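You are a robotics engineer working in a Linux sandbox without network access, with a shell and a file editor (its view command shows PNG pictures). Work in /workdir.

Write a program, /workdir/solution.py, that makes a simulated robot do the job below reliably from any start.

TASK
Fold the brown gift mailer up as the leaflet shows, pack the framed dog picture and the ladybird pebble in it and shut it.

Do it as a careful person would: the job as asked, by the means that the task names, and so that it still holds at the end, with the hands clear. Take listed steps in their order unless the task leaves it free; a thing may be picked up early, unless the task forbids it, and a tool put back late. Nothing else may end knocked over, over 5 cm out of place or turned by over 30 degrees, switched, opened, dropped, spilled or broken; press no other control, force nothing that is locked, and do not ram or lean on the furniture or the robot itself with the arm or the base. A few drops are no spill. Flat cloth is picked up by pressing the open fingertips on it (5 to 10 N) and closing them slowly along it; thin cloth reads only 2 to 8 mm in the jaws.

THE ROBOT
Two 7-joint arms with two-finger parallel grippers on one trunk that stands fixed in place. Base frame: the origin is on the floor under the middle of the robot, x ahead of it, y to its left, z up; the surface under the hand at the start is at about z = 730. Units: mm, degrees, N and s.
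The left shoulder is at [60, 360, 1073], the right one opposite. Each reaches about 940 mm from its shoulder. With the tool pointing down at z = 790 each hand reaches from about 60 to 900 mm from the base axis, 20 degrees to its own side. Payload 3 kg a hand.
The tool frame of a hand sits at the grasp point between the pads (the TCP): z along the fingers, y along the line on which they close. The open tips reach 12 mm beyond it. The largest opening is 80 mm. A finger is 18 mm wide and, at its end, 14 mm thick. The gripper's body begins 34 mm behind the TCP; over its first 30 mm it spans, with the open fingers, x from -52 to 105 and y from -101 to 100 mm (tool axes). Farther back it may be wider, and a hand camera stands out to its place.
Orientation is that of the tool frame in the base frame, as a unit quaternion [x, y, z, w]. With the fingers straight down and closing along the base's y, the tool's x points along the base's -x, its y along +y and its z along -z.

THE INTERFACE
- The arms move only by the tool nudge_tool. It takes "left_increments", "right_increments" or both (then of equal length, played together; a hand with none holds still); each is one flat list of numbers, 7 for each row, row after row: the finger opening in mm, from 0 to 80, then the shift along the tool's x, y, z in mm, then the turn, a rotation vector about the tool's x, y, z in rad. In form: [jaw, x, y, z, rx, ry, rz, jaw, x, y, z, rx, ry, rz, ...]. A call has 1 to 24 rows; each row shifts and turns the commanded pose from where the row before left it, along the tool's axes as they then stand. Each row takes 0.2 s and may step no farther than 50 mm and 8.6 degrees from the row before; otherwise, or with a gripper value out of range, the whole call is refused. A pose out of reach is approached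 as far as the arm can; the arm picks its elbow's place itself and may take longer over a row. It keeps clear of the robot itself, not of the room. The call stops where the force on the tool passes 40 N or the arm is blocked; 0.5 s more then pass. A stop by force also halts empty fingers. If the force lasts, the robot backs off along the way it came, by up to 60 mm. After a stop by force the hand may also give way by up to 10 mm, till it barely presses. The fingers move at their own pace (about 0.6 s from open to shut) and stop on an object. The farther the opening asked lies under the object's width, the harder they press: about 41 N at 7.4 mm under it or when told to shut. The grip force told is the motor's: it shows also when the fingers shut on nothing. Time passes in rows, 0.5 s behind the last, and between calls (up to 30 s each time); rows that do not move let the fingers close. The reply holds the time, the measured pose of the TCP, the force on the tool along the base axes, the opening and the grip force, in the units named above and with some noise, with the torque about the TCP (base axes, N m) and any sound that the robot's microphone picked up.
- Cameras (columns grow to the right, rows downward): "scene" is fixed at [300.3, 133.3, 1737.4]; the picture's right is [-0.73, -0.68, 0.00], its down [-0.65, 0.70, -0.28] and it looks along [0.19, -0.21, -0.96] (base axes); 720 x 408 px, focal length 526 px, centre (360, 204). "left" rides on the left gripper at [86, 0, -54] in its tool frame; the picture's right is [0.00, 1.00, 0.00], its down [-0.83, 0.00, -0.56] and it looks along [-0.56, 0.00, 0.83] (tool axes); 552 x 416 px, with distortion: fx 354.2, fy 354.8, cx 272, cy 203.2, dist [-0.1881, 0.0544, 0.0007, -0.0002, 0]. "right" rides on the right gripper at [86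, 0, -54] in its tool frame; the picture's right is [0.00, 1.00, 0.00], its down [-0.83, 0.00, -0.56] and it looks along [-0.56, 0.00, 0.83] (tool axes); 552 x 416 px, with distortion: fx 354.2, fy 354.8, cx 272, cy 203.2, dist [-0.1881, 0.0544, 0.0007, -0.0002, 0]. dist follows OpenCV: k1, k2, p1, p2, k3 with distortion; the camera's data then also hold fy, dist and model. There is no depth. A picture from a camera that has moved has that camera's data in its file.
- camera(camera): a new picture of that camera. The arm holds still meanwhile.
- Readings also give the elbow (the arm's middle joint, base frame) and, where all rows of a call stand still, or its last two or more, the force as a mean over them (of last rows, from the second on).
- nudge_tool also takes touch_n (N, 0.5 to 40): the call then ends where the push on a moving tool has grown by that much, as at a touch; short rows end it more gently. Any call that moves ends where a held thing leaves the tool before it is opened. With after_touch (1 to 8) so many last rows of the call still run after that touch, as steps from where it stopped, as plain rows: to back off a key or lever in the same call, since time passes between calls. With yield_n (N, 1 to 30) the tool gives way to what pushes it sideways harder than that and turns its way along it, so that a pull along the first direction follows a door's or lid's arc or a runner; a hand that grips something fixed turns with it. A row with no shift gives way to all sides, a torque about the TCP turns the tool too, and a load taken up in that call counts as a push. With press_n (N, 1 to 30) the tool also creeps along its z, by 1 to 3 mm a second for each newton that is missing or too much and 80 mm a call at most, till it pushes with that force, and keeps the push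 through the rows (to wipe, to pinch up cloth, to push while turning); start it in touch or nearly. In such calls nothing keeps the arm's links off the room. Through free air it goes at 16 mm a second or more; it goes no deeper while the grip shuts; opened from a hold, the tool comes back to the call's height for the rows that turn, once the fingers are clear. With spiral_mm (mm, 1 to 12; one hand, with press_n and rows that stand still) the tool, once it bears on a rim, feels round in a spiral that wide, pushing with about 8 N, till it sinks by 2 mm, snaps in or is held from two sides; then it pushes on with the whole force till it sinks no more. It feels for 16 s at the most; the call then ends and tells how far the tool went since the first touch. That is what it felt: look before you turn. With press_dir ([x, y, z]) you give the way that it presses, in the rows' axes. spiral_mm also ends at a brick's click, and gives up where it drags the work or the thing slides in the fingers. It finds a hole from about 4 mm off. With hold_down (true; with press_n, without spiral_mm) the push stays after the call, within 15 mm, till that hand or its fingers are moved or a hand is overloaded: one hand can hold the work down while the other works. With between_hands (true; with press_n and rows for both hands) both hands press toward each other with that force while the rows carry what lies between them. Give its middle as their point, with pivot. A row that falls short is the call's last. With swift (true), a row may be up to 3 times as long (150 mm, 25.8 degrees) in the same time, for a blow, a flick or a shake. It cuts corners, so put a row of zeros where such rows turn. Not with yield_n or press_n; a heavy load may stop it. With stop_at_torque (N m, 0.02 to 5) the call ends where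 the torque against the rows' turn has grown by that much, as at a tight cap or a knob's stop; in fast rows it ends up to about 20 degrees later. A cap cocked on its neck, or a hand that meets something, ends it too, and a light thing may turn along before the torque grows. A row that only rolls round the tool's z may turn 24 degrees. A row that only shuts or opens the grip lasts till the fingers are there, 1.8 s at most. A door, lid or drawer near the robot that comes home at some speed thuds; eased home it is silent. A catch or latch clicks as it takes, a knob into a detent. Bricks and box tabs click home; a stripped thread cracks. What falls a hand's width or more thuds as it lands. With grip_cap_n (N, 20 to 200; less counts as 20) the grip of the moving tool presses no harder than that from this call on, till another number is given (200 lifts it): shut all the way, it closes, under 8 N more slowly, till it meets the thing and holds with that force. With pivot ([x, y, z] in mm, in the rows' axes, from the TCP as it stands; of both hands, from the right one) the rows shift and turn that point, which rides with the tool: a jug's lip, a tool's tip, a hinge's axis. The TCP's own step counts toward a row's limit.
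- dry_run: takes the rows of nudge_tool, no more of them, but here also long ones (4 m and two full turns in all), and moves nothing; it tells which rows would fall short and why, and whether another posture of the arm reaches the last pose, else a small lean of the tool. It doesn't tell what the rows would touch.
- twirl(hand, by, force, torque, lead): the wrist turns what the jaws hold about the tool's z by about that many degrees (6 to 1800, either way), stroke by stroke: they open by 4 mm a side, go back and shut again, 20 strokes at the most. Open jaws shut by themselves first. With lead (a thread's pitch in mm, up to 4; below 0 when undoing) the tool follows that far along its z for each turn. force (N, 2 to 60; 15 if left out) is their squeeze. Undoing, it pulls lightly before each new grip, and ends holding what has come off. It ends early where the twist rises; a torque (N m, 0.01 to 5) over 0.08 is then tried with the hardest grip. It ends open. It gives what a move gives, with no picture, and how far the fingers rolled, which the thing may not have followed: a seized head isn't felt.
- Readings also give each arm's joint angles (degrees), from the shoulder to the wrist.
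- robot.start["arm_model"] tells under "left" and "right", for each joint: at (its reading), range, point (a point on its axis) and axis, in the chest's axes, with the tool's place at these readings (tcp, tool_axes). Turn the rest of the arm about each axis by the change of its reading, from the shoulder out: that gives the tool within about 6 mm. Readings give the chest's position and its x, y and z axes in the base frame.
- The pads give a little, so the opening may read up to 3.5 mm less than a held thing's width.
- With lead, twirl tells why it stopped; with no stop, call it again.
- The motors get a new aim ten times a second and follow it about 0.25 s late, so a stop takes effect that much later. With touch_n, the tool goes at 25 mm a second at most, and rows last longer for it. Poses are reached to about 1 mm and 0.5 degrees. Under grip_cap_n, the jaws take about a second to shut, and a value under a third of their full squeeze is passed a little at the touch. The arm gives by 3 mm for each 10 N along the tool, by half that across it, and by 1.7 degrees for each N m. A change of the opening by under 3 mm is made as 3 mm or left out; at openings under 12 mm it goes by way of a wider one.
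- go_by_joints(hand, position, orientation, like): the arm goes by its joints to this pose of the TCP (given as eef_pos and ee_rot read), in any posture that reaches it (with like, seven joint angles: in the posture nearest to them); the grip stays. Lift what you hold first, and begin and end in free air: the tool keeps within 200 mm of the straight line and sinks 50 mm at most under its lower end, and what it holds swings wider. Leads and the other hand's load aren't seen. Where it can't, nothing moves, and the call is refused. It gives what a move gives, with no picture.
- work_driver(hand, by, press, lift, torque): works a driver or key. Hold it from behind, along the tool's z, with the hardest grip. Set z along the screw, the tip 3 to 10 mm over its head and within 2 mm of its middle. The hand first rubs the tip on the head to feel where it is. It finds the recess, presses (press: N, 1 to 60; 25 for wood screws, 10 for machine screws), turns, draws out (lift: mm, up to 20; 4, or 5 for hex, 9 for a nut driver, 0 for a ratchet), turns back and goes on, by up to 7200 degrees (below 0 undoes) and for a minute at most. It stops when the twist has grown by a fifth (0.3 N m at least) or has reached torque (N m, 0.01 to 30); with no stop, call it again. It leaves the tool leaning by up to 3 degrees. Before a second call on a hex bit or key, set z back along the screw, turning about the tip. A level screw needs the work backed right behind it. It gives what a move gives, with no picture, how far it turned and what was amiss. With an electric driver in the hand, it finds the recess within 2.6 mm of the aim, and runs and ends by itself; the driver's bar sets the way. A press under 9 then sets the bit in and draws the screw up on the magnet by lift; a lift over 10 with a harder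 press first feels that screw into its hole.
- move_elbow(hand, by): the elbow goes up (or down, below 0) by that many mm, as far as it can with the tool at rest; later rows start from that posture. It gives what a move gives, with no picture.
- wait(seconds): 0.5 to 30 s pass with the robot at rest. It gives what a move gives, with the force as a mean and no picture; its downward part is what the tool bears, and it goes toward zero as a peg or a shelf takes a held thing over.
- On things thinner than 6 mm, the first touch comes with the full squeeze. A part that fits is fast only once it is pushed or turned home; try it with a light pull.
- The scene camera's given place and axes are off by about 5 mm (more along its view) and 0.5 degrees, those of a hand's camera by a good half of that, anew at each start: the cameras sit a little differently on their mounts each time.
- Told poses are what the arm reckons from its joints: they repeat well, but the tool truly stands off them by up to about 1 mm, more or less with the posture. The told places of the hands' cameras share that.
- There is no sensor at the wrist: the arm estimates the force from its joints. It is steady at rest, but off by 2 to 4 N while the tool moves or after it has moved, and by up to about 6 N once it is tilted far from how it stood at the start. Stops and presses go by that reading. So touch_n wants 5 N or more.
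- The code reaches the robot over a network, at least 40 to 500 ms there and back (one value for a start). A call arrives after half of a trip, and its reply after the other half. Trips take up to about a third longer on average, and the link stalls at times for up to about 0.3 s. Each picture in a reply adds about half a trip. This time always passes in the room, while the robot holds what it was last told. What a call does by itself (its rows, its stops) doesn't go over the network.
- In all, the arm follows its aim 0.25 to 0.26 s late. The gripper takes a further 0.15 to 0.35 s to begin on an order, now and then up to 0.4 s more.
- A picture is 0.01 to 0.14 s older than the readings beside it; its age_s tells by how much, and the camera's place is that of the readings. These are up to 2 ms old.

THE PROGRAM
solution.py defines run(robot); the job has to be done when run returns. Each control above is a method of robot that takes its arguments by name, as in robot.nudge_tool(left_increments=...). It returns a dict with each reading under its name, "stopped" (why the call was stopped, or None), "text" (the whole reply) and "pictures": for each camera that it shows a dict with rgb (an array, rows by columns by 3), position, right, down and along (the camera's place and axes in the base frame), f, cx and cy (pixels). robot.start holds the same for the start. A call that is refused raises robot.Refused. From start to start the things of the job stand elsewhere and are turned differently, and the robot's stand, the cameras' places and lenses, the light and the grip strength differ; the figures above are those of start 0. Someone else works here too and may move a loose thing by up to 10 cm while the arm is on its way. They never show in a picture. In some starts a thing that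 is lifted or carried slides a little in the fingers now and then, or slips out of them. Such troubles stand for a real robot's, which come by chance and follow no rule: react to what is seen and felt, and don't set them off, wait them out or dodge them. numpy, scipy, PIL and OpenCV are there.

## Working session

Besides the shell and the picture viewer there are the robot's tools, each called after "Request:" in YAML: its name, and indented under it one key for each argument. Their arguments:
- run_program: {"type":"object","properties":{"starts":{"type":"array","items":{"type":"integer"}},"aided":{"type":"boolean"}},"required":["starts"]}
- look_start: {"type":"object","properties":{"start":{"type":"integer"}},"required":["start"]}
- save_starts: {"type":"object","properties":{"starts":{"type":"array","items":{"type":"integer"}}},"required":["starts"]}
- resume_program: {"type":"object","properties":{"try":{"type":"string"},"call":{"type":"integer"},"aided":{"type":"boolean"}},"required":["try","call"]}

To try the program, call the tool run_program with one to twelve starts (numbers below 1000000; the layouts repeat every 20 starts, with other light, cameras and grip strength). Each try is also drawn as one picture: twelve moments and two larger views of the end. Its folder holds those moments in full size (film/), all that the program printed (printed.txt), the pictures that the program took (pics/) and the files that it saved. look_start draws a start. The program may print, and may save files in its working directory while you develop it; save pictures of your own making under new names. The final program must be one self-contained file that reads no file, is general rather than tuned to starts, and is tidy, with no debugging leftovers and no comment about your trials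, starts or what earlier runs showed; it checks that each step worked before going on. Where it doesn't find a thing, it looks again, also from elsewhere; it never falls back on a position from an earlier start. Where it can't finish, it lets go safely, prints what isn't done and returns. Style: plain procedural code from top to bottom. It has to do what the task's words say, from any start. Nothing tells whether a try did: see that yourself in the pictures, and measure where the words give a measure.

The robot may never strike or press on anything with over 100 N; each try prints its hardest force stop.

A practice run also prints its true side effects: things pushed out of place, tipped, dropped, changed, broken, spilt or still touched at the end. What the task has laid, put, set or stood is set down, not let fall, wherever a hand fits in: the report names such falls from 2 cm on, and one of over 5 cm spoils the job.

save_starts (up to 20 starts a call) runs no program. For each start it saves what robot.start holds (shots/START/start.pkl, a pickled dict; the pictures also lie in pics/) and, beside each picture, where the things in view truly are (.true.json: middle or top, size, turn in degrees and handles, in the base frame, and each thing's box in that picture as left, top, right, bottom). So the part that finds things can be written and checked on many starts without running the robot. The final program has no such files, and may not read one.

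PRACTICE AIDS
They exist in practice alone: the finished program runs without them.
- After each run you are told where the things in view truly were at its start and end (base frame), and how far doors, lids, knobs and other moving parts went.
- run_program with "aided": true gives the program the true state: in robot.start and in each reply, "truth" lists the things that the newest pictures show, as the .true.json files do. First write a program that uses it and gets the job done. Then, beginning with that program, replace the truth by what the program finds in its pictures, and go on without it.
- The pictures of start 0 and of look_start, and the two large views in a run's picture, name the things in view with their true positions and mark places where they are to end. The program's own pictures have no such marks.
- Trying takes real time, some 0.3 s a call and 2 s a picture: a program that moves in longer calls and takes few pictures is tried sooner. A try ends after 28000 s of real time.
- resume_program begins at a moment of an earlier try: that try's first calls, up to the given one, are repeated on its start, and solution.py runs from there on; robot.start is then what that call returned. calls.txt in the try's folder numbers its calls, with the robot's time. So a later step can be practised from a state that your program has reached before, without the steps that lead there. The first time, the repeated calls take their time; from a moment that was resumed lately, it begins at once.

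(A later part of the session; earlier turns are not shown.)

Request:
run_program:
  starts: [100,101,103,105,106,107,109,110,114,115]
  aided: true

```text
start 100: the program ran to its end; ended at 734 s after 351 calls; force stops 0; side effects: none; picture: runs/058_start100/film.png
truly, at the start (base frame, mm): brown gift mailer middle [470.0, -55.0, 731.0], turned -109.0 degrees; framed dog picture middle [528.0, -292.0, 738.0], turned -144.0 degrees; brown gift mailer inside top [474.0, -56.0, 733.0], turned -109.0 degrees; ladybird pebble middle [545.0, 339.0, 740.0], turned -91.0 degrees; brown gift mailer left inner wall middle [528.0, 113.0, 731.0], turned to -0.0 degrees (shut 90.0, open 0.0); brown gift mailer left wall top middle [517.0, 83.0, 731.0], turned to -0.0 degrees (shut 90.0, open 0.0); yellow painted t-shirt middle [746.0, 410.0, 762.0], its own corners (two of the hem, then the upper outer ends) [[667.0, 405.0, 731.0], [739.0, 414.0, 731.0], [795.0, 311.0, 731.0], [691.0, 486.0, 731.0]], the middle of its top edge [830.0, 387.0, 735.0], 20% lying open; brown gift mailer left outer wall middle [507.0, 52.0, 731.0], turned to -0.0 degrees (shut 90.0, open 0.0); brown gift mailer right lid wing middle [592.0, -195.0, 731.0], turned to 0.0 degrees (shut 90.0, open 0.0); brown gift mailer right back ear middle [512.0, -177.0, 731.0], turned to 0.0 degrees (shut 90.0, open 0.0); brown gift mailer left front ear middle [428.0, 68.0, 731.0], turned to -0.0 degrees (shut 90.0, open 0.0); brown gift mailer left back ear middle [578.0, 16.0, 731.0], turned to 0.0 degrees (shut 90.0, open 0.0); brown gift mailer right inner wall middle [412.0, -223.0, 731.0], turned to -0.0 degrees (shut 90.0, open 0.0); brown gift mailer right wall top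 middle [423.0, -193.0, 731.0], turned to -0.0 degrees (shut 90.0, open 0.0); brown gift mailer right outer wall middle [433.0, -162.0, 731.0], turned to -0.0 degrees (shut 90.0, open 0.0); teal painting smock middle [749.0, -317.0, 754.0], its own corners (two of the hem, then the upper outer ends) [[762.0, -221.0, 735.0], [837.0, -403.0, 733.0], [774.0, -360.0, 738.0], [694.0, -322.0, 733.0]], the middle of its top edge [815.0, -293.0, 731.0], 20% lying open
truly, at the end (base frame, mm): brown gift mailer right wall top middle [445.0, -82.0, 791.0], turned to 89.0 degrees (shut 90.0, open 0.0); brown gift mailer left wall top middle [442.0, 78.0, 791.0], turned to 88.6 degrees (shut 90.0, open 0.0); brown gift mailer right lid wing middle [446.0, -72.0, 768.0], turned to 94.5 degrees (shut 90.0, open 0.0); brown gift mailer right outer wall middle [445.0, -85.0, 761.0], turned to 89.5 degrees (shut 90.0, open 0.0); brown gift mailer left lid wing middle [443.0, 68.0, 768.0], turned to 95.6 degrees (shut 90.0, open 0.0); brown gift mailer left outer wall middle [442.0, 82.0, 761.0], turned to 89.5 degrees (shut 90.0, open 0.0); brown gift mailer right inner wall middle [445.0, -78.0, 762.0], turned to 90.3 degrees (shut 90.0, open 0.0); brown gift mailer left inner wall middle [442.0, 74.0, 762.0], turned to 90.7 degrees (shut 90.0, open 0.0); brown gift mailer lid middle [444.0, -2.0, 790.0], turned to 90.4 degrees (shut 90.0, open 0.0); brown gift mailer front wall middle [392.0, -3.0, 761.0], turned to 89.4 degrees (shut 90.0, open 0.0); brown gift mailer back wall middle [495.0, -1.0, 761.0], turned to 90.7 degrees (shut 90.0, open 0.0); teal painting smock middle [749.0, -317.0, 754.0], its own corners (two of the hem, then the upper outer ends) [[762.0, -221.0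, 735.0], [837.0, -403.0, 733.0], [774.0, -360.0, 738.0], [694.0, -322.0, 733.0]], the middle of its top edge [815.0, -293.0, 731.0], 20% lying open
truly, parts that move: brown gift mailer left inner wall turns from 90 (shut) to 0 (open) degrees: -0 at the start, -0 to 108.6 on the way, 90.7 at the end; brown gift mailer left wall top turns from 90 (shut) to 0 (open) degrees: -0 at the start, -0 to 99 on the way, 88.6 at the end; brown gift mailer left outer wall turns from 90 (shut) to 0 (open) degrees: -0 at the start, -0 to 90.4 on the way, 89.5 at the end; brown gift mailer right lid wing turns from 90 (shut) to 0 (open) degrees: 0 at the start, -10.9 to 163.7 on the way, 94.5 at the end; brown gift mailer right back ear turns from 90 (shut) to 0 (open) degrees: 0 at the start, -23.5 to 164.1 on the way, 89.4 at the end; brown gift mailer left front ear turns from 90 (shut) to 0 (open) degrees: -0 at the start, -0 to 163.1 on the way, 89.4 at the end; brown gift mailer left back ear turns from 90 (shut) to 0 (open) degrees: 0 at the start, -23.5 to 161 on the way, 89.4 at the end; brown gift mailer right inner wall turns from 90 (shut) to 0 (open) degrees: -0 at the start, -0 to 105.7 on the way, 90.3 at the end
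END t 733.0

start 101: the program ran to its end; ended at 910 s after 368 calls; force stops 1, the hardest at 40 N; side effects: none; picture: runs/058_start101/film.png
truly, at the start (base frame, mm): brown gift mailer middle [444.0, 26.0, 731.0], turned -148.0 degrees; framed dog picture middle [576.0, -360.0, 738.0], turned 15.0 degrees; brown gift mailer inside top [446.0, 22.0, 733.0], turned -148.0 degrees; ladybird pebble middle [552.0, 291.0, 740.0], turned -72.0 degrees; brown gift mailer left front ear middle [488.0, 148.0, 731.0], turned to -0.0 degrees (shut 90.0, open 0.0); brown gift mailer left wall top middle [567.0, 104.0, 731.0], turned to -0.0 degrees (shut 90.0, open 0.0); brown gift mailer left inner wall middle [594.0, 121.0, 731.0], turned to -0.0 degrees (shut 90.0, open 0.0); brown gift mailer left outer wall middle [540.0, 86.0, 731.0], turned to -0.0 degrees (shut 90.0, open 0.0); brown gift mailer tuck flap middle [570.0, -174.0, 731.0], turned to -0.0 degrees (shut 90.0, open 0.0); brown gift mailer right lid wing middle [451.0, -160.0, 731.0], turned to 0.0 degrees (shut 90.0, open 0.0); brown gift mailer lid middle [530.0, -110.0, 731.0], turned to -0.0 degrees (shut 90.0, open 0.0); brown gift mailer front wall middle [401.0, 94.0, 731.0], turned to 0.0 degrees (shut 90.0, open 0.0); brown gift mailer left back ear middle [573.0, 13.0, 731.0], turned to 0.0 degrees (shut 90.0, open 0.0); brown gift mailer back wall middle [487.0, -43.0, 731.0], turned to -0.0 degrees (shut 90.0, open 0.0); brown gift mailer right back ear middle [400.0, -96.0, 731.0], turned to 0.0 degrees (shut 90.0, open 0.0); brown gift mailer left lid wing middle [609.0, -60.0, 731.0], turned to 0.0 degrees (shut 90.0, open 0.0)
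truly, at the end (base frame, mm): brown gift mailer right wall top middle [447.0, -79.0, 791.0], turned to 88.9 degrees (shut 90.0, open 0.0); brown gift mailer left wall top middle [446.0, 81.0, 791.0], turned to 88.3 degrees (shut 90.0, open 0.0); brown gift mailer right outer wall middle [447.0, -83.0, 761.0], turned to 89.5 degrees (shut 90.0, open 0.0); brown gift mailer right lid wing middle [448.0, -69.0, 768.0], turned to 95.9 degrees (shut 90.0, open 0.0); brown gift mailer left outer wall middle [446.0, 85.0, 761.0], turned to 89.5 degrees (shut 90.0, open 0.0); brown gift mailer left lid wing middle [447.0, 71.0, 768.0], turned to 95.7 degrees (shut 90.0, open 0.0); brown gift mailer right inner wall middle [447.0, -75.0, 762.0], turned to 90.4 degrees (shut 90.0, open 0.0); brown gift mailer left inner wall middle [446.0, 77.0, 762.0], turned to 91.0 degrees (shut 90.0, open 0.0); brown gift mailer lid middle [447.0, 1.0, 789.0], turned to 90.2 degrees (shut 90.0, open 0.0); brown gift mailer front wall middle [395.0, 1.0, 761.0], turned to 89.3 degrees (shut 90.0, open 0.0); brown gift mailer back wall middle [498.0, 1.0, 761.0], turned to 91.0 degrees (shut 90.0, open 0.0); yellow painted t-shirt middle [744.0, 358.0, 759.0], its own corners (two of the hem, then the upper outer ends) [[667.0, 355.0, 731.0], [739.0, 363.0, 731.0], [795.0, 261.0, 731.0], [691.0, 436.0, 731.0]], the middle of its top edge [830.0, 337.0, 735.0], 21% lying open
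truly, parts that move: brown gift mailer left front ear turns from 90 (shut) to 0 (open) degrees: -0 at the start, -0 to 163.3 on the way, 89.4 at the end; brown gift mailer left wall top turns from 90 (shut) to 0 (open) degrees: -0 at the start, -0 to 98.4 on the way, 88.3 at the end; brown gift mailer left inner wall turns from 90 (shut) to 0 (open) degrees: -0 at the start, -0 to 109.3 on the way, 91 at the end; brown gift mailer left outer wall turns from 90 (shut) to 0 (open) degrees: -0 at the start, -0 to 90.4 on the way, 89.5 at the end; brown gift mailer tuck flap turns from 90 (shut) to 0 (open) degrees: -0 at the start, -3.9 to 108 on the way, 89.4 at the end; brown gift mailer right lid wing turns from 90 (shut) to 0 (open) degrees: 0 at the start, -10 to 164.6 on the way, 95.9 at the end; brown gift mailer lid turns from 90 (shut) to 0 (open) degrees: -0 at the start, -1.3 to 90.2 on the way, 90.2 at the end; brown gift mailer front wall turns from 90 (shut) to 0 (open) degrees: 0 at the start, 0 to 128.5 on the way, 89.3 at the end
TROUBLE 5 crease the back wall call 94 stopped in row 5 (right hand): the force on the tool passed its limit at 40 N (the readings are from after the stop); the commande ['crease_back:884']
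END t 907.6

start 103: the program ran to its end; ended at 814 s after 394 calls; force stops 0; side effects: none; picture: runs/058_start103/film.png
truly, at the start (base frame, mm): brown gift mailer middle [472.0, 77.0, 731.0], turned -75.0 degrees; framed dog picture middle [546.0, -309.0, 738.0], turned -175.0 degrees; brown gift mailer inside top [476.0, 78.0, 733.0], turned -75.0 degrees; ladybird pebble middle [553.0, 293.0, 740.0], turned -107.0 degrees; brown gift mailer left back ear middle [522.0, 197.0, 731.0], turned to 0.0 degrees (shut 90.0, open 0.0); brown gift mailer left lid wing middle [603.0, 209.0, 731.0], turned to 0.0 degrees (shut 90.0, open 0.0); brown gift mailer left outer wall middle [443.0, 186.0, 731.0], turned to -0.0 degrees (shut 90.0, open 0.0); brown gift mailer left wall top middle [434.0, 218.0, 731.0], turned to -0.0 degrees (shut 90.0, open 0.0); brown gift mailer left inner wall middle [426.0, 249.0, 731.0], turned to -0.0 degrees (shut 90.0, open 0.0); brown gift mailer lid middle [627.0, 118.0, 731.0], turned to -0.0 degrees (shut 90.0, open 0.0); brown gift mailer back wall middle [550.0, 98.0, 731.0], turned to -0.0 degrees (shut 90.0, open 0.0); brown gift mailer tuck flap middle [700.0, 138.0, 731.0], turned to -0.0 degrees (shut 90.0, open 0.0); brown gift mailer left front ear middle [368.0, 156.0, 731.0], turned to -0.0 degrees (shut 90.0, open 0.0); teal painting smock middle [749.0, -317.0, 754.0], its own corners (two of the hem, then the upper outer ends) [[762.0, -221.0, 735.0], [837.0, -403.0, 733.0], [773.0, -360.0, 738.0], [694.0, -323.0, 733.0]], the middle of its top edge [815.0, -293.0, 731.0], 20% lying open; brown gift mailer right lid wing middle [651.0, 28.0, 731.0], turned to 0.0 degrees (shut 90.0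, open 0.0); yellow painted t-shirt middle [746.0, 409.0, 762.0], its own corners (two of the hem, then the upper outer ends) [[667.0, 405.0, 731.0], [739.0, 413.0, 731.0], [795.0, 311.0, 731.0], [691.0, 486.0, 731.0]], the middle of its top edge [830.0, 387.0, 735.0], 20% lying open
truly, at the end (base frame, mm): brown gift mailer left wall top middle [444.0, 80.0, 791.0], turned to 88.6 degrees (shut 90.0, open 0.0); brown gift mailer right wall top middle [443.0, -80.0, 791.0], turned to 90.1 degrees (shut 90.0, open 0.0); brown gift mailer right lid wing middle [443.0, -70.0, 768.0], turned to 94.1 degrees (shut 90.0, open 0.0); brown gift mailer left lid wing middle [445.0, 70.0, 768.0], turned to 95.3 degrees (shut 90.0, open 0.0); brown gift mailer left outer wall middle [444.0, 84.0, 761.0], turned to 89.5 degrees (shut 90.0, open 0.0); brown gift mailer right outer wall middle [443.0, -83.0, 761.0], turned to 89.5 degrees (shut 90.0, open 0.0); brown gift mailer left inner wall middle [444.0, 77.0, 762.0], turned to 90.7 degrees (shut 90.0, open 0.0); brown gift mailer right inner wall middle [443.0, -76.0, 762.0], turned to 89.2 degrees (shut 90.0, open 0.0); brown gift mailer lid middle [444.0, 0.0, 790.0], turned to 90.0 degrees (shut 90.0, open 0.0); brown gift mailer tuck flap middle [395.0, 1.0, 763.0], turned to 89.6 degrees (shut 90.0, open 0.0); brown gift mailer back wall middle [494.0, 0.0, 761.0], turned to 91.0 degrees (shut 90.0, open 0.0); brown gift mailer front wall middle [392.0, 1.0, 761.0], turned to 89.3 degrees (shut 90.0, open 0.0); teal painting smock middle [749.0, -317.0, 754.0], its own corners (two of the hem, then the upper outer ends) [[762.0, -221.0, 735.0], [837.0, -403.0, 733.0], [773.0, -360.0, 738.0], [694.0, -323.0, 733.0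]], the middle of its top edge [815.0, -293.0, 731.0], 20% lying open
truly, parts that move: brown gift mailer left back ear turns from 90 (shut) to 0 (open) degrees: 0 at the start, -27.8 to 160.5 on the way, 89.4 at the end; brown gift mailer left lid wing turns from 90 (shut) to 0 (open) degrees: 0 at the start, -0.3 to 167.1 on the way, 95.3 at the end; brown gift mailer left outer wall turns from 90 (shut) to 0 (open) degrees: -0 at the start, -0 to 90.4 on the way, 89.5 at the end; brown gift mailer left wall top turns from 90 (shut) to 0 (open) degrees: -0 at the start, -0 to 98.7 on the way, 88.6 at the end; brown gift mailer left inner wall turns from 90 (shut) to 0 (open) degrees: -0 at the start, -0 to 109.6 on the way, 90.7 at the end; brown gift mailer lid turns from 90 (shut) to 0 (open) degrees: -0 at the start, -0.1 to 90 on the way, 90 at the end; brown gift mailer back wall turns from 90 (shut) to 0 (open) degrees: -0 at the start, -0.3 to 148.4 on the way, 91 at the end; brown gift mailer tuck flap turns from 90 (shut) to 0 (open) degrees: -0 at the start, -4.6 to 107.7 on the way, 89.6 at the end
TROUBLE 3 fold the front wall call 48 the front panel stands at only 14 degrees ['fold_front:761', 'check_fold:574']
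TROUBLE 11 pack the pebble call 284 stopped in row 7 (left hand): the held thing left the tool; the commanded pose is now the measured one ['pack:1136', 'lower_into_box:1091']
END t 813.7

start 105: the program ran to its end; ended at 688 s after 296 calls; force stops 2, the hardest at 48 N; side effects: none; picture: runs/058_start105/film.png
truly, at the start (base frame, mm): brown gift mailer middle [438.0, 61.0, 731.0], turned -102.0 degrees; framed dog picture middle [524.0, -303.0, 738.0], turned -18.0 degrees; brown gift mailer inside top [442.0, 60.0, 733.0], turned -102.0 degrees; ladybird pebble middle [514.0, 340.0, 740.0], turned -74.0 degrees; brown gift mailer left inner wall middle [475.0, 235.0, 731.0], turned to -0.0 degrees (shut 90.0, open 0.0); brown gift mailer left wall top middle [469.0, 204.0, 731.0], turned to -0.0 degrees (shut 90.0, open 0.0); brown gift mailer left outer wall middle [462.0, 172.0, 731.0], turned to -0.0 degrees (shut 90.0, open 0.0); brown gift mailer left front ear middle [382.0, 178.0, 731.0], turned to -0.0 degrees (shut 90.0, open 0.0); brown gift mailer left back ear middle [537.0, 145.0, 731.0], turned to 0.0 degrees (shut 90.0, open 0.0); brown gift mailer front wall middle [359.0, 78.0, 731.0], turned to 0.0 degrees (shut 90.0, open 0.0); brown gift mailer left lid wing middle [615.0, 119.0, 731.0], turned to 0.0 degrees (shut 90.0, open 0.0); brown gift mailer right lid wing middle [576.0, -64.0, 731.0], turned to 0.0 degrees (shut 90.0, open 0.0); brown gift mailer right back ear middle [495.0, -56.0, 731.0], turned to 0.0 degrees (shut 90.0, open 0.0); brown gift mailer back wall middle [518.0, 44.0, 731.0], turned to -0.0 degrees (shut 90.0, open 0.0); brown gift mailer right inner wall middle [401.0, -113.0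, 731.0], turned to -0.0 degrees (shut 90.0, open 0.0); brown gift mailer right wall top middle [408.0, -82.0, 731.0], turned to -0.0 degrees (shut 90.0, open 0.0)
truly, at the end (base frame, mm): brown gift mailer middle [536.0, 127.0, 732.0], turned -77.0 degrees; framed dog picture middle [423.0, -396.0, 738.0], turned -1.0 degrees; brown gift mailer inside top [540.0, 128.0, 733.0], turned -77.0 degrees; ladybird pebble middle [424.0, 395.0, 740.0], turned 0.0 degrees; brown gift mailer tuck flap middle [488.0, 116.0, 861.0], turned to 34.5 degrees (shut 90.0, open 0.0); brown gift mailer lid middle [549.0, 130.0, 824.0], turned to 46.4 degrees (shut 90.0, open 0.0); brown gift mailer front wall middle [486.0, 115.0, 761.0], turned to 90.9 degrees (shut 90.0, open 0.0); brown gift mailer right lid wing middle [572.0, 39.0, 827.0], turned to -8.0 degrees (shut 90.0, open 0.0); brown gift mailer right wall top middle [554.0, 49.0, 790.0], turned to 94.9 degrees (shut 90.0, open 0.0); brown gift mailer right front ear middle [526.0, 42.0, 759.0], turned to 89.5 degrees (shut 90.0, open 0.0); brown gift mailer left lid wing middle [530.0, 221.0, 827.0], turned to -7.9 degrees (shut 90.0, open 0.0); brown gift mailer left wall top middle [518.0, 205.0, 790.0], turned to 94.9 degrees (shut 90.0, open 0.0); brown gift mailer right inner wall middle [553.0, 52.0, 761.0], turned to 84.4 degrees (shut 90.0, open 0.0); brown gift mailer right outer wall middle [555.0, 45.0, 761.0], turned to 89.6 degrees (shut 90.0, open 0.0); brown gift mailer left inner wall middle [519.0, 201.0, 761.0], turned to 84.3 degrees (shut 90.0, open 0.0); brown gift mailer left outer wall middle [517.0, 208.0, 761.0], turned to 89.6 degrees (shut 90.0, open 0.0)
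truly, parts that move: brown gift mailer left inner wall turns from 90 (shut) to 0 (open) degrees: -0 at the start, -0 to 107.7 on the way, 84.3 at the end; brown gift mailer left wall top turns from 90 (shut) to 0 (open) degrees: -0 at the start, -0 to 99.1 on the way, 94.9 at the end; brown gift mailer left outer wall turns from 90 (shut) to 0 (open) degrees: -0 at the start, -0 to 90.4 on the way, 89.6 at the end; brown gift mailer left front ear turns from 90 (shut) to 0 (open) degrees: -0 at the start, -0 to 165.1 on the way, 89.5 at the end; brown gift mailer left back ear turns from 90 (shut) to 0 (open) degrees: 0 at the start, -27.8 to 160.5 on the way, 89.4 at the end; brown gift mailer front wall turns from 90 (shut) to 0 (open) degrees: 0 at the start, 0 to 131.7 on the way, 90.9 at the end; brown gift mailer left lid wing turns from 90 (shut) to 0 (open) degrees: 0 at the start, -7.9 to 0.1 on the way, -7.9 at the end; brown gift mailer right lid wing turns from 90 (shut) to 0 (open) degrees: 0 at the start, -21.9 to 0.1 on the way, -8 at the end
TROUBLE 3 fold the front wall call 48 the front panel stands at only 6 degrees ['fold_front:761', 'check_fold:574']
TROUBLE 10 pack the picture call 279 the picture hangs askew in the fingers ['pack:1136', 'lower_into_box:1094', 'slide_in_hand:1356', 'slide_in_hand:661']
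TROUBLE 10 pack the picture call 284 stopped in row 9 (right hand): the force on the tool passed its limit at 40 N (the readings are from after the stop); the commande ['pack:1134', 'fetch:1120', 'place_mailer:799', 'grab_front:775']
TROUBLE 10 pack the picture call 293 stopped in row 4 (right hand): the force on the tool passed its limit at 48 N (the readings are from after the stop); the commande ['pack:1134', 'fetch:1120', 'place_mailer:799', 'grab_front:777']
GAVE UP

start 106: the program ran to its end; ended at 198 s after 100 calls; force stops 1, the hardest at 40 N; side effects: none; picture: runs/058_start106/film.png
truly, at the start (base frame, mm): brown gift mailer middle [524.0, -48.0, 731.0], turned -79.0 degrees; framed dog picture middle [671.0, -284.0, 738.0], turned -162.0 degrees; brown gift mailer inside top [528.0, -47.0, 733.0], turned -79.0 degrees; ladybird pebble middle [665.0, 275.0, 740.0], turned -77.0 degrees; brown gift mailer right inner wall middle [559.0, -222.0, 731.0], turned to -0.0 degrees (shut 90.0, open 0.0); brown gift mailer right front ear middle [466.0, -164.0, 731.0], turned to -0.0 degrees (shut 90.0, open 0.0); brown gift mailer right wall top middle [553.0, -191.0, 731.0], turned to -0.0 degrees (shut 90.0, open 0.0); brown gift mailer right outer wall middle [546.0, -158.0, 731.0], turned to -0.0 degrees (shut 90.0, open 0.0); brown gift mailer right back ear middle [622.0, -132.0, 731.0], turned to 0.0 degrees (shut 90.0, open 0.0); brown gift mailer front wall middle [445.0, -64.0, 731.0], turned to 0.0 degrees (shut 90.0, open 0.0); yellow painted t-shirt middle [846.0, 359.0, 762.0], its own corners (two of the hem, then the upper outer ends) [[767.0, 355.0, 731.0], [839.0, 363.0, 731.0], [895.0, 261.0, 731.0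], [791.0, 436.0, 731.0]], the middle of its top edge [930.0, 337.0, 735.0], 20% lying open; brown gift mailer left lid wing middle [663.0, 76.0, 731.0], turned to 0.0 degrees (shut 90.0, open 0.0); brown gift mailer left inner wall middle [489.0, 127.0, 731.0], turned to -0.0 degrees (shut 90.0, open 0.0); brown gift mailer left back ear middle [582.0, 69.0, 731.0], turned to 0.0 degrees (shut 90.0, open 0.0); brown gift mailer left wall top middle [495.0, 95.0, 731.0], turned to -0.0 degrees (shut 90.0, open 0.0); brown gift mailer back wall middle [603.0, -32.0, 731.0], turned to -0.0 degrees (shut 90.0, open 0.0)
truly, at the end (base frame, mm): brown gift mailer middle [537.0, -43.0, 731.0], turned -84.0 degrees; framed dog picture middle [569.0, -395.0, 738.0], turned -180.0 degrees; brown gift mailer inside top [541.0, -42.0, 733.0], turned -84.0 degrees; ladybird pebble middle [572.0, 395.0, 740.0], turned -1.0 degrees; brown gift mailer left inner wall middle [520.0, 134.0, 732.0], turned to -0.0 degrees (shut 90.0, open 0.0); brown gift mailer right inner wall middle [555.0, -220.0, 732.0], turned to -0.0 degrees (shut 90.0, open 0.0); brown gift mailer left wall top middle [523.0, 103.0, 732.0], turned to -0.0 degrees (shut 90.0, open 0.0); brown gift mailer right wall top middle [552.0, -188.0, 732.0], turned to -0.0 degrees (shut 90.0, open 0.0); brown gift mailer left outer wall middle [526.0, 70.0, 732.0], turned to 0.2 degrees (shut 90.0, open 0.0); brown gift mailer right outer wall middle [548.0, -155.0, 732.0], turned to 0.1 degrees (shut 90.0, open 0.0); brown gift mailer right front ear middle [469.0, -152.0, 737.0], turned to 0.0 degrees (shut 90.0, open 0.0); brown gift mailer left back ear middle [606.0, 67.0, 732.0], turned to 0.0 degrees (shut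 90.0, open 0.0); brown gift mailer left front ear middle [449.0, 52.0, 737.0], turned to 0.0 degrees (shut 90.0, open 0.0); brown gift mailer right back ear middle [627.0, -137.0, 732.0], turned to 0.4 degrees (shut 90.0, open 0.0); brown gift mailer left lid wing middle [688.0, 66.0, 732.0], turned to 0.0 degrees (shut 90.0, open 0.0); brown gift mailer front wall middle [458.0, -50.0, 737.0], turned to 11.4 degrees (shut 90.0, open 0.0)
truly, parts that move: brown gift mailer right inner wall turns from 90 (shut) to 0 (open) degrees: -0 at the start, -0 to -0 on the way, -0 at the end; brown gift mailer right front ear turns from 90 (shut) to 0 (open) degrees: -0 at the start, -0 to -0 on the way, 0 at the end; brown gift mailer right wall top turns from 90 (shut) to 0 (open) degrees: -0 at the start, -0 to -0 on the way, -0 at the end; brown gift mailer right outer wall turns from 90 (shut) to 0 (open) degrees: -0 at the start, -0 to 0.5 on the way, 0.1 at the end; brown gift mailer right back ear turns from 90 (shut) to 0 (open) degrees: 0 at the start, 0 to 0.4 on the way, 0.4 at the end; brown gift mailer front wall turns from 90 (shut) to 0 (open) degrees: 0 at the start, 0 to 11.4 on the way, 11.4 at the end; brown gift mailer left lid wing turns from 90 (shut) to 0 (open) degrees: 0 at the start, 0 to 0 on the way, 0 at the end; brown gift mailer left inner wall turns from 90 (shut) to 0 (open) degrees: -0 at the start, -0 to -0 on the way, -0 at the end
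TROUBLE 3 fold the front wall call 45 stopped in row 9 (right hand): the force on the tool passed its limit at 40 N (the readings are from after the stop); the commande ['fold_front:756']
TROUBLE 3 fold the front wall call 72 the front panel stands at only 0 degrees ['fold_front:761', 'check_fold:574']
TROUBLE 3 fold the front wall call 99 the front panel stands at only 6 degrees ['fold_front:761', 'check_fold:574']
GAVE UP

start 107: the program ran to its end; ended at 796 s after 359 calls; force stops 0; side effects: none; picture: runs/058_start107/film.png
truly, at the start (base frame, mm): brown gift mailer middle [434.0, 53.0, 731.0], turned -102.0 degrees; framed dog picture middle [537.0, -299.0, 738.0], turned 140.0 degrees; brown gift mailer inside top [438.0, 52.0, 733.0], turned -102.0 degrees; ladybird pebble middle [581.0, 293.0, 740.0], turned -101.0 degrees; brown gift mailer left inner wall middle [470.0, 227.0, 731.0], turned to -0.0 degrees (shut 90.0, open 0.0); brown gift mailer left wall top middle [464.0, 196.0, 731.0], turned to -0.0 degrees (shut 90.0, open 0.0); brown gift mailer left outer wall middle [457.0, 164.0, 731.0], turned to -0.0 degrees (shut 90.0, open 0.0); brown gift mailer left front ear middle [377.0, 170.0, 731.0], turned to -0.0 degrees (shut 90.0, open 0.0); brown gift mailer left back ear middle [533.0, 137.0, 731.0], turned to 0.0 degrees (shut 90.0, open 0.0); brown gift mailer left lid wing middle [611.0, 112.0, 731.0], turned to 0.0 degrees (shut 90.0, open 0.0); brown gift mailer right inner wall middle [398.0, -121.0, 731.0], turned to -0.0 degrees (shut 90.0, open 0.0); brown gift mailer right back ear middle [491.0, -63.0, 731.0], turned to 0.0 degrees (shut 90.0, open 0.0); brown gift mailer right wall top middle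 [405.0, -90.0, 731.0], turned to -0.0 degrees (shut 90.0, open 0.0); brown gift mailer front wall middle [355.0, 70.0, 731.0], turned to 0.0 degrees (shut 90.0, open 0.0); brown gift mailer back wall middle [514.0, 37.0, 731.0], turned to -0.0 degrees (shut 90.0, open 0.0); yellow painted t-shirt middle [746.0, 359.0, 762.0], its own corners (two of the hem, then the upper outer ends) [[667.0, 355.0, 731.0], [739.0, 363.0, 731.0], [795.0, 261.0, 731.0], [691.0, 436.0, 731.0]], the middle of its top edge [830.0, 337.0, 735.0], 20% lying open
truly, at the end (base frame, mm): brown gift mailer middle [445.0, -1.0, 731.0], turned -90.0 degrees; brown gift mailer left wall top middle [445.0, 80.0, 791.0], turned to 88.5 degrees (shut 90.0, open 0.0); brown gift mailer right wall top middle [445.0, -81.0, 791.0], turned to 89.5 degrees (shut 90.0, open 0.0); brown gift mailer left outer wall middle [445.0, 83.0, 761.0], turned to 89.5 degrees (shut 90.0, open 0.0); brown gift mailer left lid wing middle [446.0, 69.0, 768.0], turned to 95.5 degrees (shut 90.0, open 0.0); brown gift mailer right outer wall middle [445.0, -84.0, 761.0], turned to 89.5 degrees (shut 90.0, open 0.0); brown gift mailer right lid wing middle [446.0, -71.0, 768.0], turned to 94.7 degrees (shut 90.0, open 0.0); brown gift mailer left inner wall middle [445.0, 76.0, 762.0], turned to 90.8 degrees (shut 90.0, open 0.0); brown gift mailer right inner wall middle [445.0, -77.0, 762.0], turned to 89.8 degrees (shut 90.0, open 0.0); brown gift mailer lid middle [446.0, -1.0, 789.0], turned to 90.4 degrees (shut 90.0, open 0.0); brown gift mailer tuck flap middle [397.0, -1.0, 762.0], turned to 89.1 degrees (shut 90.0, open 0.0); brown gift mailer back wall middle [496.0, -1.0, 761.0], turned to 90.9 degrees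 (shut 90.0, open 0.0); brown gift mailer front wall middle [393.0, -1.0, 761.0], turned to 89.4 degrees (shut 90.0, open 0.0); yellow painted t-shirt middle [745.0, 358.0, 759.0], its own corners (two of the hem, then the upper outer ends) [[667.0, 355.0, 731.0], [739.0, 363.0, 731.0], [795.0, 261.0, 731.0], [691.0, 436.0, 731.0]], the middle of its top edge [830.0, 337.0, 735.0], 21% lying open
truly, parts that move: brown gift mailer left inner wall turns from 90 (shut) to 0 (open) degrees: -0 at the start, -0 to 108.4 on the way, 90.8 at the end; brown gift mailer left wall top turns from 90 (shut) to 0 (open) degrees: -0 at the start, -0 to 99.1 on the way, 88.5 at the end; brown gift mailer left outer wall turns from 90 (shut) to 0 (open) degrees: -0 at the start, -0 to 90.5 on the way, 89.5 at the end; brown gift mailer left front ear turns from 90 (shut) to 0 (open) degrees: -0 at the start, -0 to 164.7 on the way, 89.4 at the end; brown gift mailer left back ear turns from 90 (shut) to 0 (open) degrees: 0 at the start, -25.7 to 163.8 on the way, 89.4 at the end; brown gift mailer left lid wing turns from 90 (shut) to 0 (open) degrees: 0 at the start, -0.4 to 165.4 on the way, 95.5 at the end; brown gift mailer right inner wall turns from 90 (shut) to 0 (open) degrees: -0 at the start, -0 to 100.1 on the way, 89.8 at the end; brown gift mailer right back ear turns from 90 (shut) to 0 (open) degrees: 0 at the start, -25.7 to 162 on the way, 89.4 at the end
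END t 794.5

start 109: the program ran to its end; ended at 922 s after 405 calls; force stops 1, the hardest at 40 N; side effects: none; picture: runs/058_start109/film.png
truly, at the start (base frame, mm): brown gift mailer middle [376.0, 27.0, 731.0], turned -112.0 degrees; framed dog picture middle [491.0, -339.0, 738.0], turned -28.0 degrees; brown gift mailer inside top [380.0, 25.0, 733.0], turned -112.0 degrees; ladybird pebble middle [512.0, 239.0, 740.0], turned -124.0 degrees; yellow painted t-shirt middle [696.0, 310.0, 762.0], its own corners (two of the hem, then the upper outer ends) [[617.0, 305.0, 731.0], [689.0, 314.0, 731.0], [745.0, 211.0, 731.0], [641.0, 386.0, 731.0]], the middle of its top edge [780.0, 287.0, 735.0], 20% lying open; brown gift mailer right lid wing middle [490.0, -120.0, 731.0], turned to 0.0 degrees (shut 90.0, open 0.0); brown gift mailer tuck flap middle [595.0, -62.0, 731.0], turned to -0.0 degrees (shut 90.0, open 0.0); brown gift mailer right back ear middle [412.0, -98.0, 731.0], turned to 0.0 degrees (shut 90.0, open 0.0); brown gift mailer lid middle [525.0, -33.0, 731.0], turned to -0.0 degrees (shut 90.0, open 0.0); mailer leaflet middle [798.0, -84.0, 863.0], turned -95.0 degrees; brown gift mailer left inner wall middle [443.0, 191.0, 731.0], turned to -0.0 degrees (shut 90.0, open 0.0); teal painting smock middle [699.0, -417.0, 754.0], its own corners (two of the hem, then the upper outer ends) [[712.0, -321.0, 735.0], [788.0, -503.0, 733.0], [724.0, -460.0, 738.0], [644.0, -422.0, 733.0]], the middle of its top edge [765.0, -393.0, 731.0], 20% lying open; brown gift mailer left wall top middle [431.0, 162.0, 731.0], turned to -0.0 degrees (shut 90.0, open 0.0); brown gift mailer back wall middle [451.0, -4.0,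 731.0], turned to -0.0 degrees (shut 90.0, open 0.0); brown gift mailer left back ear middle [488.0, 92.0, 731.0], turned to 0.0 degrees (shut 90.0, open 0.0); brown gift mailer right inner wall middle [310.0, -138.0, 731.0], turned to -0.0 degrees (shut 90.0, open 0.0)
truly, at the end (base frame, mm): brown gift mailer middle [446.0, -2.0, 731.0], turned -91.0 degrees; framed dog picture middle [449.0, -26.0, 741.0], turned 3.0 degrees; brown gift mailer inside top [450.0, -2.0, 733.0], turned -91.0 degrees; ladybird pebble middle [437.0, 21.0, 743.0], turned -3.0 degrees; brown gift mailer left lid wing middle [474.0, 68.0, 839.0], turned to 95.2 degrees (shut 90.0, open 0.0); brown gift mailer tuck flap middle [467.0, -2.0, 901.0], turned to 59.9 degrees (shut 90.0, open 0.0); brown gift mailer right lid wing middle [472.0, -72.0, 839.0], turned to 96.4 degrees (shut 90.0, open 0.0); yellow painted t-shirt middle [695.0, 308.0, 759.0], its own corners (two of the hem, then the upper outer ends) [[617.0, 305.0, 731.0], [689.0, 313.0, 731.0], [745.0, 211.0, 731.0], [641.0, 386.0, 731.0]], the middle of its top edge [780.0, 287.0, 735.0], 20% lying open; brown gift mailer left wall top middle [447.0, 78.0, 791.0], turned to 88.9 degrees (shut 90.0, open 0.0); brown gift mailer lid middle [495.0, -2.0, 840.0], turned to 5.0 degrees (shut 90.0, open 0.0); brown gift mailer left back ear middle [476.0, 78.0, 760.0], turned to 89.4 degrees (shut 90.0, open 0.0); brown gift mailer left outer wall middle [447.0, 82.0, 761.0], turned to 89.5 degrees (shut 90.0, open 0.0); brown gift mailer left inner wall middle [447.0, 75.0, 762.0], turned to 90.4 degrees (shut 90.0, open 0.0); brown gift mailer right wall top middle [445.0, -82.0, 791.0], turned to 88.2 degrees (shut 90.0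, open 0.0); brown gift mailer left front ear middle [418.0, 79.0, 760.0], turned to 89.4 degrees (shut 90.0, open 0.0); brown gift mailer back wall middle [498.0, -3.0, 761.0], turned to 89.3 degrees (shut 90.0, open 0.0)
truly, parts that move: brown gift mailer right lid wing turns from 90 (shut) to 0 (open) degrees: 0 at the start, -7.9 to 166.3 on the way, 96.4 at the end; brown gift mailer tuck flap turns from 90 (shut) to 0 (open) degrees: -0 at the start, -3.8 to 107 on the way, 59.9 at the end; brown gift mailer right back ear turns from 90 (shut) to 0 (open) degrees: 0 at the start, -27.9 to 161 on the way, 89.4 at the end; brown gift mailer lid turns from 90 (shut) to 0 (open) degrees: -0 at the start, -0 to 20.5 on the way, 5 at the end; brown gift mailer left inner wall turns from 90 (shut) to 0 (open) degrees: -0 at the start, -0 to 112.4 on the way, 90.4 at the end; brown gift mailer left wall top turns from 90 (shut) to 0 (open) degrees: -0 at the start, -0 to 98.9 on the way, 88.9 at the end; brown gift mailer back wall turns from 90 (shut) to 0 (open) degrees: -0 at the start, -0.3 to 148.4 on the way, 89.3 at the end; brown gift mailer left back ear turns from 90 (shut) to 0 (open) degrees: 0 at the start, -27.9 to 159.8 on the way, 89.4 at the end
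TROUBLE 10 pack the picture call 250 stopped in row 4 (right hand): the force on the tool passed its limit at 40 N (the readings are from after the stop); the commande ['pack:1134', 'fetch:1121', 'pick:632']
TROUBLE 10 pack the picture call 273 stopped in row 5 (right hand): the held thing left the tool; the commanded pose is now the measured one ['pack:1136', 'lower_into_box:1091']
TROUBLE 15 shut the lid call 386 stopped (left hand): the arm was blocked (forearm on something outside); the commanded pose is now the measured one ['shut_lid:1242', 'ready:211']
TROUBLE 15 shut the lid call 394 stopped (left hand): the arm was blocked (forearm on something outside); the commanded pose is now the measured one ['shut_lid:1242', 'ready:211']
TROUBLE 15 shut the lid call 402 stopped (left hand): the arm was blocked (forearm on something outside); the commanded pose is now the measured one ['shut_lid:1242', 'ready:211']
GAVE UP

start 110: the program ran to its end; ended at 785 s after 357 calls; force stops 0; side effects: none; picture: runs/058_start110/film.png
truly, at the start (base frame, mm): brown gift mailer middle [505.0, 12.0, 731.0], turned -129.0 degrees; framed dog picture middle [591.0, -318.0, 738.0], turned -105.0 degrees; brown gift mailer inside top [508.0, 10.0, 733.0], turned -129.0 degrees; ladybird pebble middle [586.0, 278.0, 740.0], turned -99.0 degrees; brown gift mailer left inner wall middle [616.0, 151.0, 731.0], turned to -0.0 degrees (shut 90.0, open 0.0); brown gift mailer right lid wing middle [573.0, -161.0, 731.0], turned to 0.0 degrees (shut 90.0, open 0.0); brown gift mailer left wall top middle [596.0, 126.0, 731.0], turned to -0.0 degrees (shut 90.0, open 0.0); brown gift mailer right back ear middle [504.0, -117.0, 731.0], turned to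 0.0 degrees (shut 90.0, open 0.0); brown gift mailer left outer wall middle [576.0, 101.0, 731.0], turned to -0.0 degrees (shut 90.0, open 0.0); yellow painted t-shirt middle [796.0, 360.0, 762.0], its own corners (two of the hem, then the upper outer ends) [[717.0, 355.0, 731.0], [789.0, 364.0, 731.0], [845.0, 261.0, 731.0], [741.0, 436.0, 731.0]], the middle of its top edge [880.0, 337.0, 735.0], 20% lying open; brown gift mailer left front ear middle [507.0, 142.0, 731.0], turned to -0.0 degrees (shut 90.0, open 0.0); brown gift mailer lid middle [631.0, -88.0, 731.0], turned to -0.0 degrees (shut 90.0, open 0.0); brown gift mailer tuck flap middle [690.0, -135.0, 731.0], turned to -0.0 degrees (shut 90.0, open 0.0); brown gift mailer left back ear middle [631.0, 43.0, 731.0], turned to 0.0 degrees (shut 90.0, open 0.0); brown gift mailer right inner wall middle [395.0, -127.0, 731.0], turned to -0.0 degrees (shut 90.0, open 0.0); brown gift mailer right wall top middle [415.0, -102.0, 731.0], turned to -0.0 degrees (shut 90.0, open 0.0)
truly, at the end (base frame, mm): brown gift mailer right wall top middle [443.0, -81.0, 791.0], turned to 88.4 degrees (shut 90.0, open 0.0); brown gift mailer left wall top middle [444.0, 80.0, 791.0], turned to 88.2 degrees (shut 90.0, open 0.0); brown gift mailer right lid wing middle [444.0, -71.0, 768.0], turned to 95.1 degrees (shut 90.0, open 0.0); brown gift mailer right outer wall middle [443.0, -84.0, 761.0], turned to 89.5 degrees (shut 90.0, open 0.0); brown gift mailer left lid wing middle [445.0, 70.0, 768.0], turned to 95.1 degrees (shut 90.0, open 0.0); brown gift mailer left outer wall middle [444.0, 83.0, 761.0], turned to 89.5 degrees (shut 90.0, open 0.0); brown gift mailer right inner wall middle [443.0, -77.0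, 762.0], turned to 90.9 degrees (shut 90.0, open 0.0); brown gift mailer left inner wall middle [444.0, 76.0, 762.0], turned to 91.1 degrees (shut 90.0, open 0.0); brown gift mailer lid middle [444.0, -1.0, 790.0], turned to 90.1 degrees (shut 90.0, open 0.0); brown gift mailer tuck flap middle [395.0, 0.0, 763.0], turned to 89.5 degrees (shut 90.0, open 0.0); brown gift mailer back wall middle [495.0, -1.0, 761.0], turned to 91.0 degrees (shut 90.0, open 0.0); brown gift mailer front wall middle [392.0, 0.0, 761.0], turned to 89.3 degrees (shut 90.0, open 0.0)
truly, parts that move: brown gift mailer left inner wall turns from 90 (shut) to 0 (open) degrees: -0 at the start, -0 to 108.5 on the way, 91.1 at the end; brown gift mailer right lid wing turns from 90 (shut) to 0 (open) degrees: 0 at the start, -6.5 to 164.7 on the way, 95.1 at the end; brown gift mailer left wall top turns from 90 (shut) to 0 (open) degrees: -0 at the start, -0 to 99 on the way, 88.2 at the end; brown gift mailer right back ear turns from 90 (shut) to 0 (open) degrees: 0 at the start, -29.4 to 164.1 on the way, 89.5 at the end; brown gift mailer left outer wall turns from 90 (shut) to 0 (open) degrees: -0 at the start, -0 to 90.4 on the way, 89.5 at the end; brown gift mailer left front ear turns from 90 (shut) to 0 (open) degrees: -0 at the start, -0 to 162.9 on the way, 89.4 at the end; brown gift mailer lid turns from 90 (shut) to 0 (open) degrees: -0 at the start, -0 to 90.1 on the way, 90.1 at the end; brown gift mailer tuck flap turns from 90 (shut) to 0 (open) degrees: -0 at the start, -3.9 to 108 on the way, 89.5 at the end
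END t 783.6

start 114: the program ran to its end; ended at 830 s after 367 calls; force stops 0; side effects: none; picture: runs/058_start114/film.png
truly, at the start (base frame, mm): brown gift mailer middle [595.0, 4.0, 731.0], turned -120.0 degrees; framed dog picture middle [660.0, -269.0, 738.0], turned 35.0 degrees; brown gift mailer inside top [598.0, 2.0, 733.0], turned -120.0 degrees; ladybird pebble middle [685.0, 271.0, 740.0], turned -73.0 degrees; brown gift mailer left front ear middle [577.0, 132.0, 731.0], turned to -0.0 degrees (shut 90.0, open 0.0); brown gift mailer left wall top middle [667.0, 130.0, 731.0], turned to -0.0 degrees (shut 90.0, open 0.0); brown gift mailer left inner wall middle [683.0, 158.0, 731.0], turned to -0.0 degrees (shut 90.0, open 0.0); brown gift mailer front wall middle [525.0, 44.0, 731.0], turned to 0.0 degrees (shut 90.0, open 0.0); brown gift mailer left outer wall middle [651.0, 102.0, 731.0], turned to -0.0 degrees (shut 90.0, open 0.0); brown gift mailer right inner wall middle [506.0, -150.0, 731.0], turned to -0.0 degrees (shut 90.0, open 0.0); brown gift mailer right wall top middle [522.0, -123.0, 731.0], turned to -0.0 degrees (shut 90.0, open 0.0); brown gift mailer right back ear middle [613.0, -125.0, 731.0], turned to 0.0 degrees (shut 90.0, open 0.0); brown gift mailer right outer wall middle [539.0, -94.0, 731.0], turned to -0.0 degrees (shut 90.0, open 0.0); brown gift mailer right lid wing middle [688.0, -157.0, 731.0], turned to 0.0 degrees (shut 90.0, open 0.0); brown gift mailer right front ear middle [475.0, -45.0, 731.0], turned to -0.0 degrees (shut 90.0, open 0.0); brown gift mailer left back ear middle [715.0, 53.0, 731.0], turned to 0.0 degrees (shut 90.0, open 0.0)
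truly, at the end (base frame, mm): brown gift mailer right wall top middle [475.0, -77.0, 791.0], turned to 88.4 degrees (shut 90.0, open 0.0); brown gift mailer left wall top middle [475.0, 84.0, 791.0], turned to 88.7 degrees (shut 90.0, open 0.0); brown gift mailer right lid wing middle [476.0, -67.0, 768.0], turned to 94.1 degrees (shut 90.0, open 0.0); brown gift mailer right outer wall middle [475.0, -80.0, 761.0], turned to 89.5 degrees (shut 90.0, open 0.0); brown gift mailer left lid wing middle [476.0, 73.0, 768.0], turned to 94.9 degrees (shut 90.0, open 0.0); brown gift mailer left outer wall middle [475.0, 87.0, 761.0], turned to 89.5 degrees (shut 90.0, open 0.0); brown gift mailer right inner wall middle [475.0, -73.0, 762.0], turned to 90.9 degrees (shut 90.0, open 0.0); brown gift mailer left inner wall middle [475.0, 80.0, 762.0], turned to 90.6 degrees (shut 90.0, open 0.0); brown gift mailer lid middle [475.0, 3.0, 790.0], turned to 90.3 degrees (shut 90.0, open 0.0); brown gift mailer back wall middle [526.0, 3.0, 761.0], turned to 90.7 degrees (shut 90.0, open 0.0); brown gift mailer front wall middle [423.0, 3.0, 761.0], turned to 89.5 degrees (shut 90.0, open 0.0)
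truly, parts that move: brown gift mailer left front ear turns from 90 (shut) to 0 (open) degrees: -0 at the start, -0 to 163.2 on the way, 89.4 at the end; brown gift mailer left wall top turns from 90 (shut) to 0 (open) degrees: -0 at the start, -0 to 98.9 on the way, 88.7 at the end; brown gift mailer left inner wall turns from 90 (shut) to 0 (open) degrees: -0 at the start, -0 to 109.1 on the way, 90.6 at the end; brown gift mailer front wall turns from 90 (shut) to 0 (open) degrees: 0 at the start, 0 to 132.1 on the way, 89.5 at the end; brown gift mailer left outer wall turns from 90 (shut) to 0 (open) degrees: -0 at the start, -0 to 90.5 on the way, 89.5 at the end; brown gift mailer right inner wall turns from 90 (shut) to 0 (open) degrees: -0 at the start, -0 to 108.5 on the way, 90.9 at the end; brown gift mailer right wall top turns from 90 (shut) to 0 (open) degrees: -0 at the start, -0.5 to 99.3 on the way, 88.4 at the end; brown gift mailer right back ear turns from 90 (shut) to 0 (open) degrees: 0 at the start, -27.9 to 161.6 on the way, 89.4 at the end
TROUBLE 3 fold the front wall call 48 the front panel stands at only 12 degrees ['fold_front:761', 'check_fold:574']
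END t 829.2

start 115: the program ran to its end; ended at 785 s after 352 calls; force stops 1, the hardest at 40 N; side effects: none; picture: runs/058_start115/film.png
truly, at the start (base frame, mm): brown gift mailer middle [446.0, 128.0, 731.0], turned -88.0 degrees; framed dog picture middle [557.0, -169.0, 738.0], turned -133.0 degrees; brown gift mailer inside top [450.0, 128.0, 733.0], turned -88.0 degrees; ladybird pebble middle [576.0, 378.0, 740.0], turned -99.0 degrees; brown gift mailer right inner wall middle [451.0, -50.0, 731.0], turned to -0.0 degrees (shut 90.0, open 0.0); brown gift mailer right wall top middle [450.0, -18.0, 731.0], turned to -0.0 degrees (shut 90.0, open 0.0); brown gift mailer right outer wall middle [449.0, 15.0, 731.0], turned to -0.0 degrees (shut 90.0, open 0.0); brown gift mailer right back ear middle [528.0, 28.0, 731.0], turned to 0.0 degrees (shut 90.0, open 0.0); brown gift mailer right front ear middle [369.0, 23.0, 731.0], turned to -0.0 degrees (shut 90.0, open 0.0); brown gift mailer right lid wing middle [609.0, 39.0, 731.0], turned to 0.0 degrees (shut 90.0, open 0.0); brown gift mailer left inner wall middle [440.0, 305.0, 731.0], turned to -0.0 degrees (shut 90.0, open 0.0); brown gift mailer left back ear middle [522.0, 232.0, 731.0], turned to 0.0 degrees (shut 90.0, open 0.0); brown gift mailer left wall top middle [441.0, 273.0, 731.0], turned to -0.0 degrees (shut 90.0, open 0.0); brown gift mailer left lid wing middle [603.0, 226.0, 731.0], turned to 0.0 degrees (shut 90.0, open 0.0); brown gift mailer back wall middle [527.0, 130.0, 731.0], turned to -0.0 degrees (shut 90.0, open 0.0); yellow painted t-shirt middle [746.0, 459.0, 762.0], its own corners (two of the hem, then the upper outer ends)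 [[667.0, 455.0, 731.0], [739.0, 463.0, 731.0], [795.0, 361.0, 731.0], [691.0, 536.0, 731.0]], the middle of its top edge [830.0, 437.0, 735.0], 20% lying open
truly, at the end (base frame, mm): brown gift mailer left wall top middle [447.0, 64.0, 791.0], turned to 88.5 degrees (shut 90.0, open 0.0); brown gift mailer right wall top middle [427.0, -96.0, 791.0], turned to 88.7 degrees (shut 90.0, open 0.0); brown gift mailer left lid wing middle [446.0, 53.0, 768.0], turned to 95.1 degrees (shut 90.0, open 0.0); brown gift mailer left outer wall middle [447.0, 67.0, 761.0], turned to 89.5 degrees (shut 90.0, open 0.0); brown gift mailer right lid wing middle [429.0, -86.0, 768.0], turned to 94.7 degrees (shut 90.0, open 0.0); brown gift mailer right outer wall middle [426.0, -99.0, 761.0], turned to 89.5 degrees (shut 90.0, open 0.0); brown gift mailer left inner wall middle [446.0, 60.0, 762.0], turned to 90.8 degrees (shut 90.0, open 0.0); brown gift mailer right inner wall middle [427.0, -92.0, 762.0], turned to 90.6 degrees (shut 90.0, open 0.0); brown gift mailer lid middle [437.0, -16.0, 790.0], turned to 90.5 degrees (shut 90.0, open 0.0); brown gift mailer tuck flap middle [388.0, -10.0, 763.0], turned to 89.1 degrees (shut 90.0, open 0.0); brown gift mailer back wall middle [487.0, -22.0, 761.0], turned to 90.6 degrees (shut 90.0, open 0.0); brown gift mailer front wall middle [385.0, -9.0, 761.0], turned to 89.3 degrees (shut 90.0, open 0.0); teal painting smock middle [749.0, -267.0, 754.0], its own corners (two of the hem, then the upper outer ends) [[762.0, -171.0, 735.0], [837.0, -353.0, 733.0], [773.0, -310.0, 738.0], [694.0, -273.0, 733.0]], the middle of its top edge [815.0, -243.0, 731.0], 20% lying open
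truly, parts that move: brown gift mailer right inner wall turns from 90 (shut) to 0 (open) degrees: -0 at the start, -0.1 to 107.7 on the way, 90.6 at the end; brown gift mailer right wall top turns from 90 (shut) to 0 (open) degrees: -0 at the start, -0.5 to 99.5 on the way, 88.7 at the end; brown gift mailer right outer wall turns from 90 (shut) to 0 (open) degrees: -0 at the start, -1.7 to 90.4 on the way, 89.5 at the end; brown gift mailer right back ear turns from 90 (shut) to 0 (open) degrees: 0 at the start, -26.4 to 162.4 on the way, 89.4 at the end; brown gift mailer right front ear turns from 90 (shut) to 0 (open) degrees: -0 at the start, -0 to 161 on the way, 89.4 at the end; brown gift mailer right lid wing turns from 90 (shut) to 0 (open) degrees: 0 at the start, -5.8 to 164 on the way, 94.7 at the end; brown gift mailer left inner wall turns from 90 (shut) to 0 (open) degrees: -0 at the start, -0 to 106.6 on the way, 90.8 at the end; brown gift mailer left back ear turns from 90 (shut) to 0 (open) degrees: 0 at the start, -26.4 to 163.6 on the way, 89.4 at the end
TROUBLE 15 shut the lid call 325 stopped in row 17 (right hand): the force on the tool passed its limit at 40 N (the readings are from after the stop); the command ['shut_lid:1250']
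END t 783.3
```

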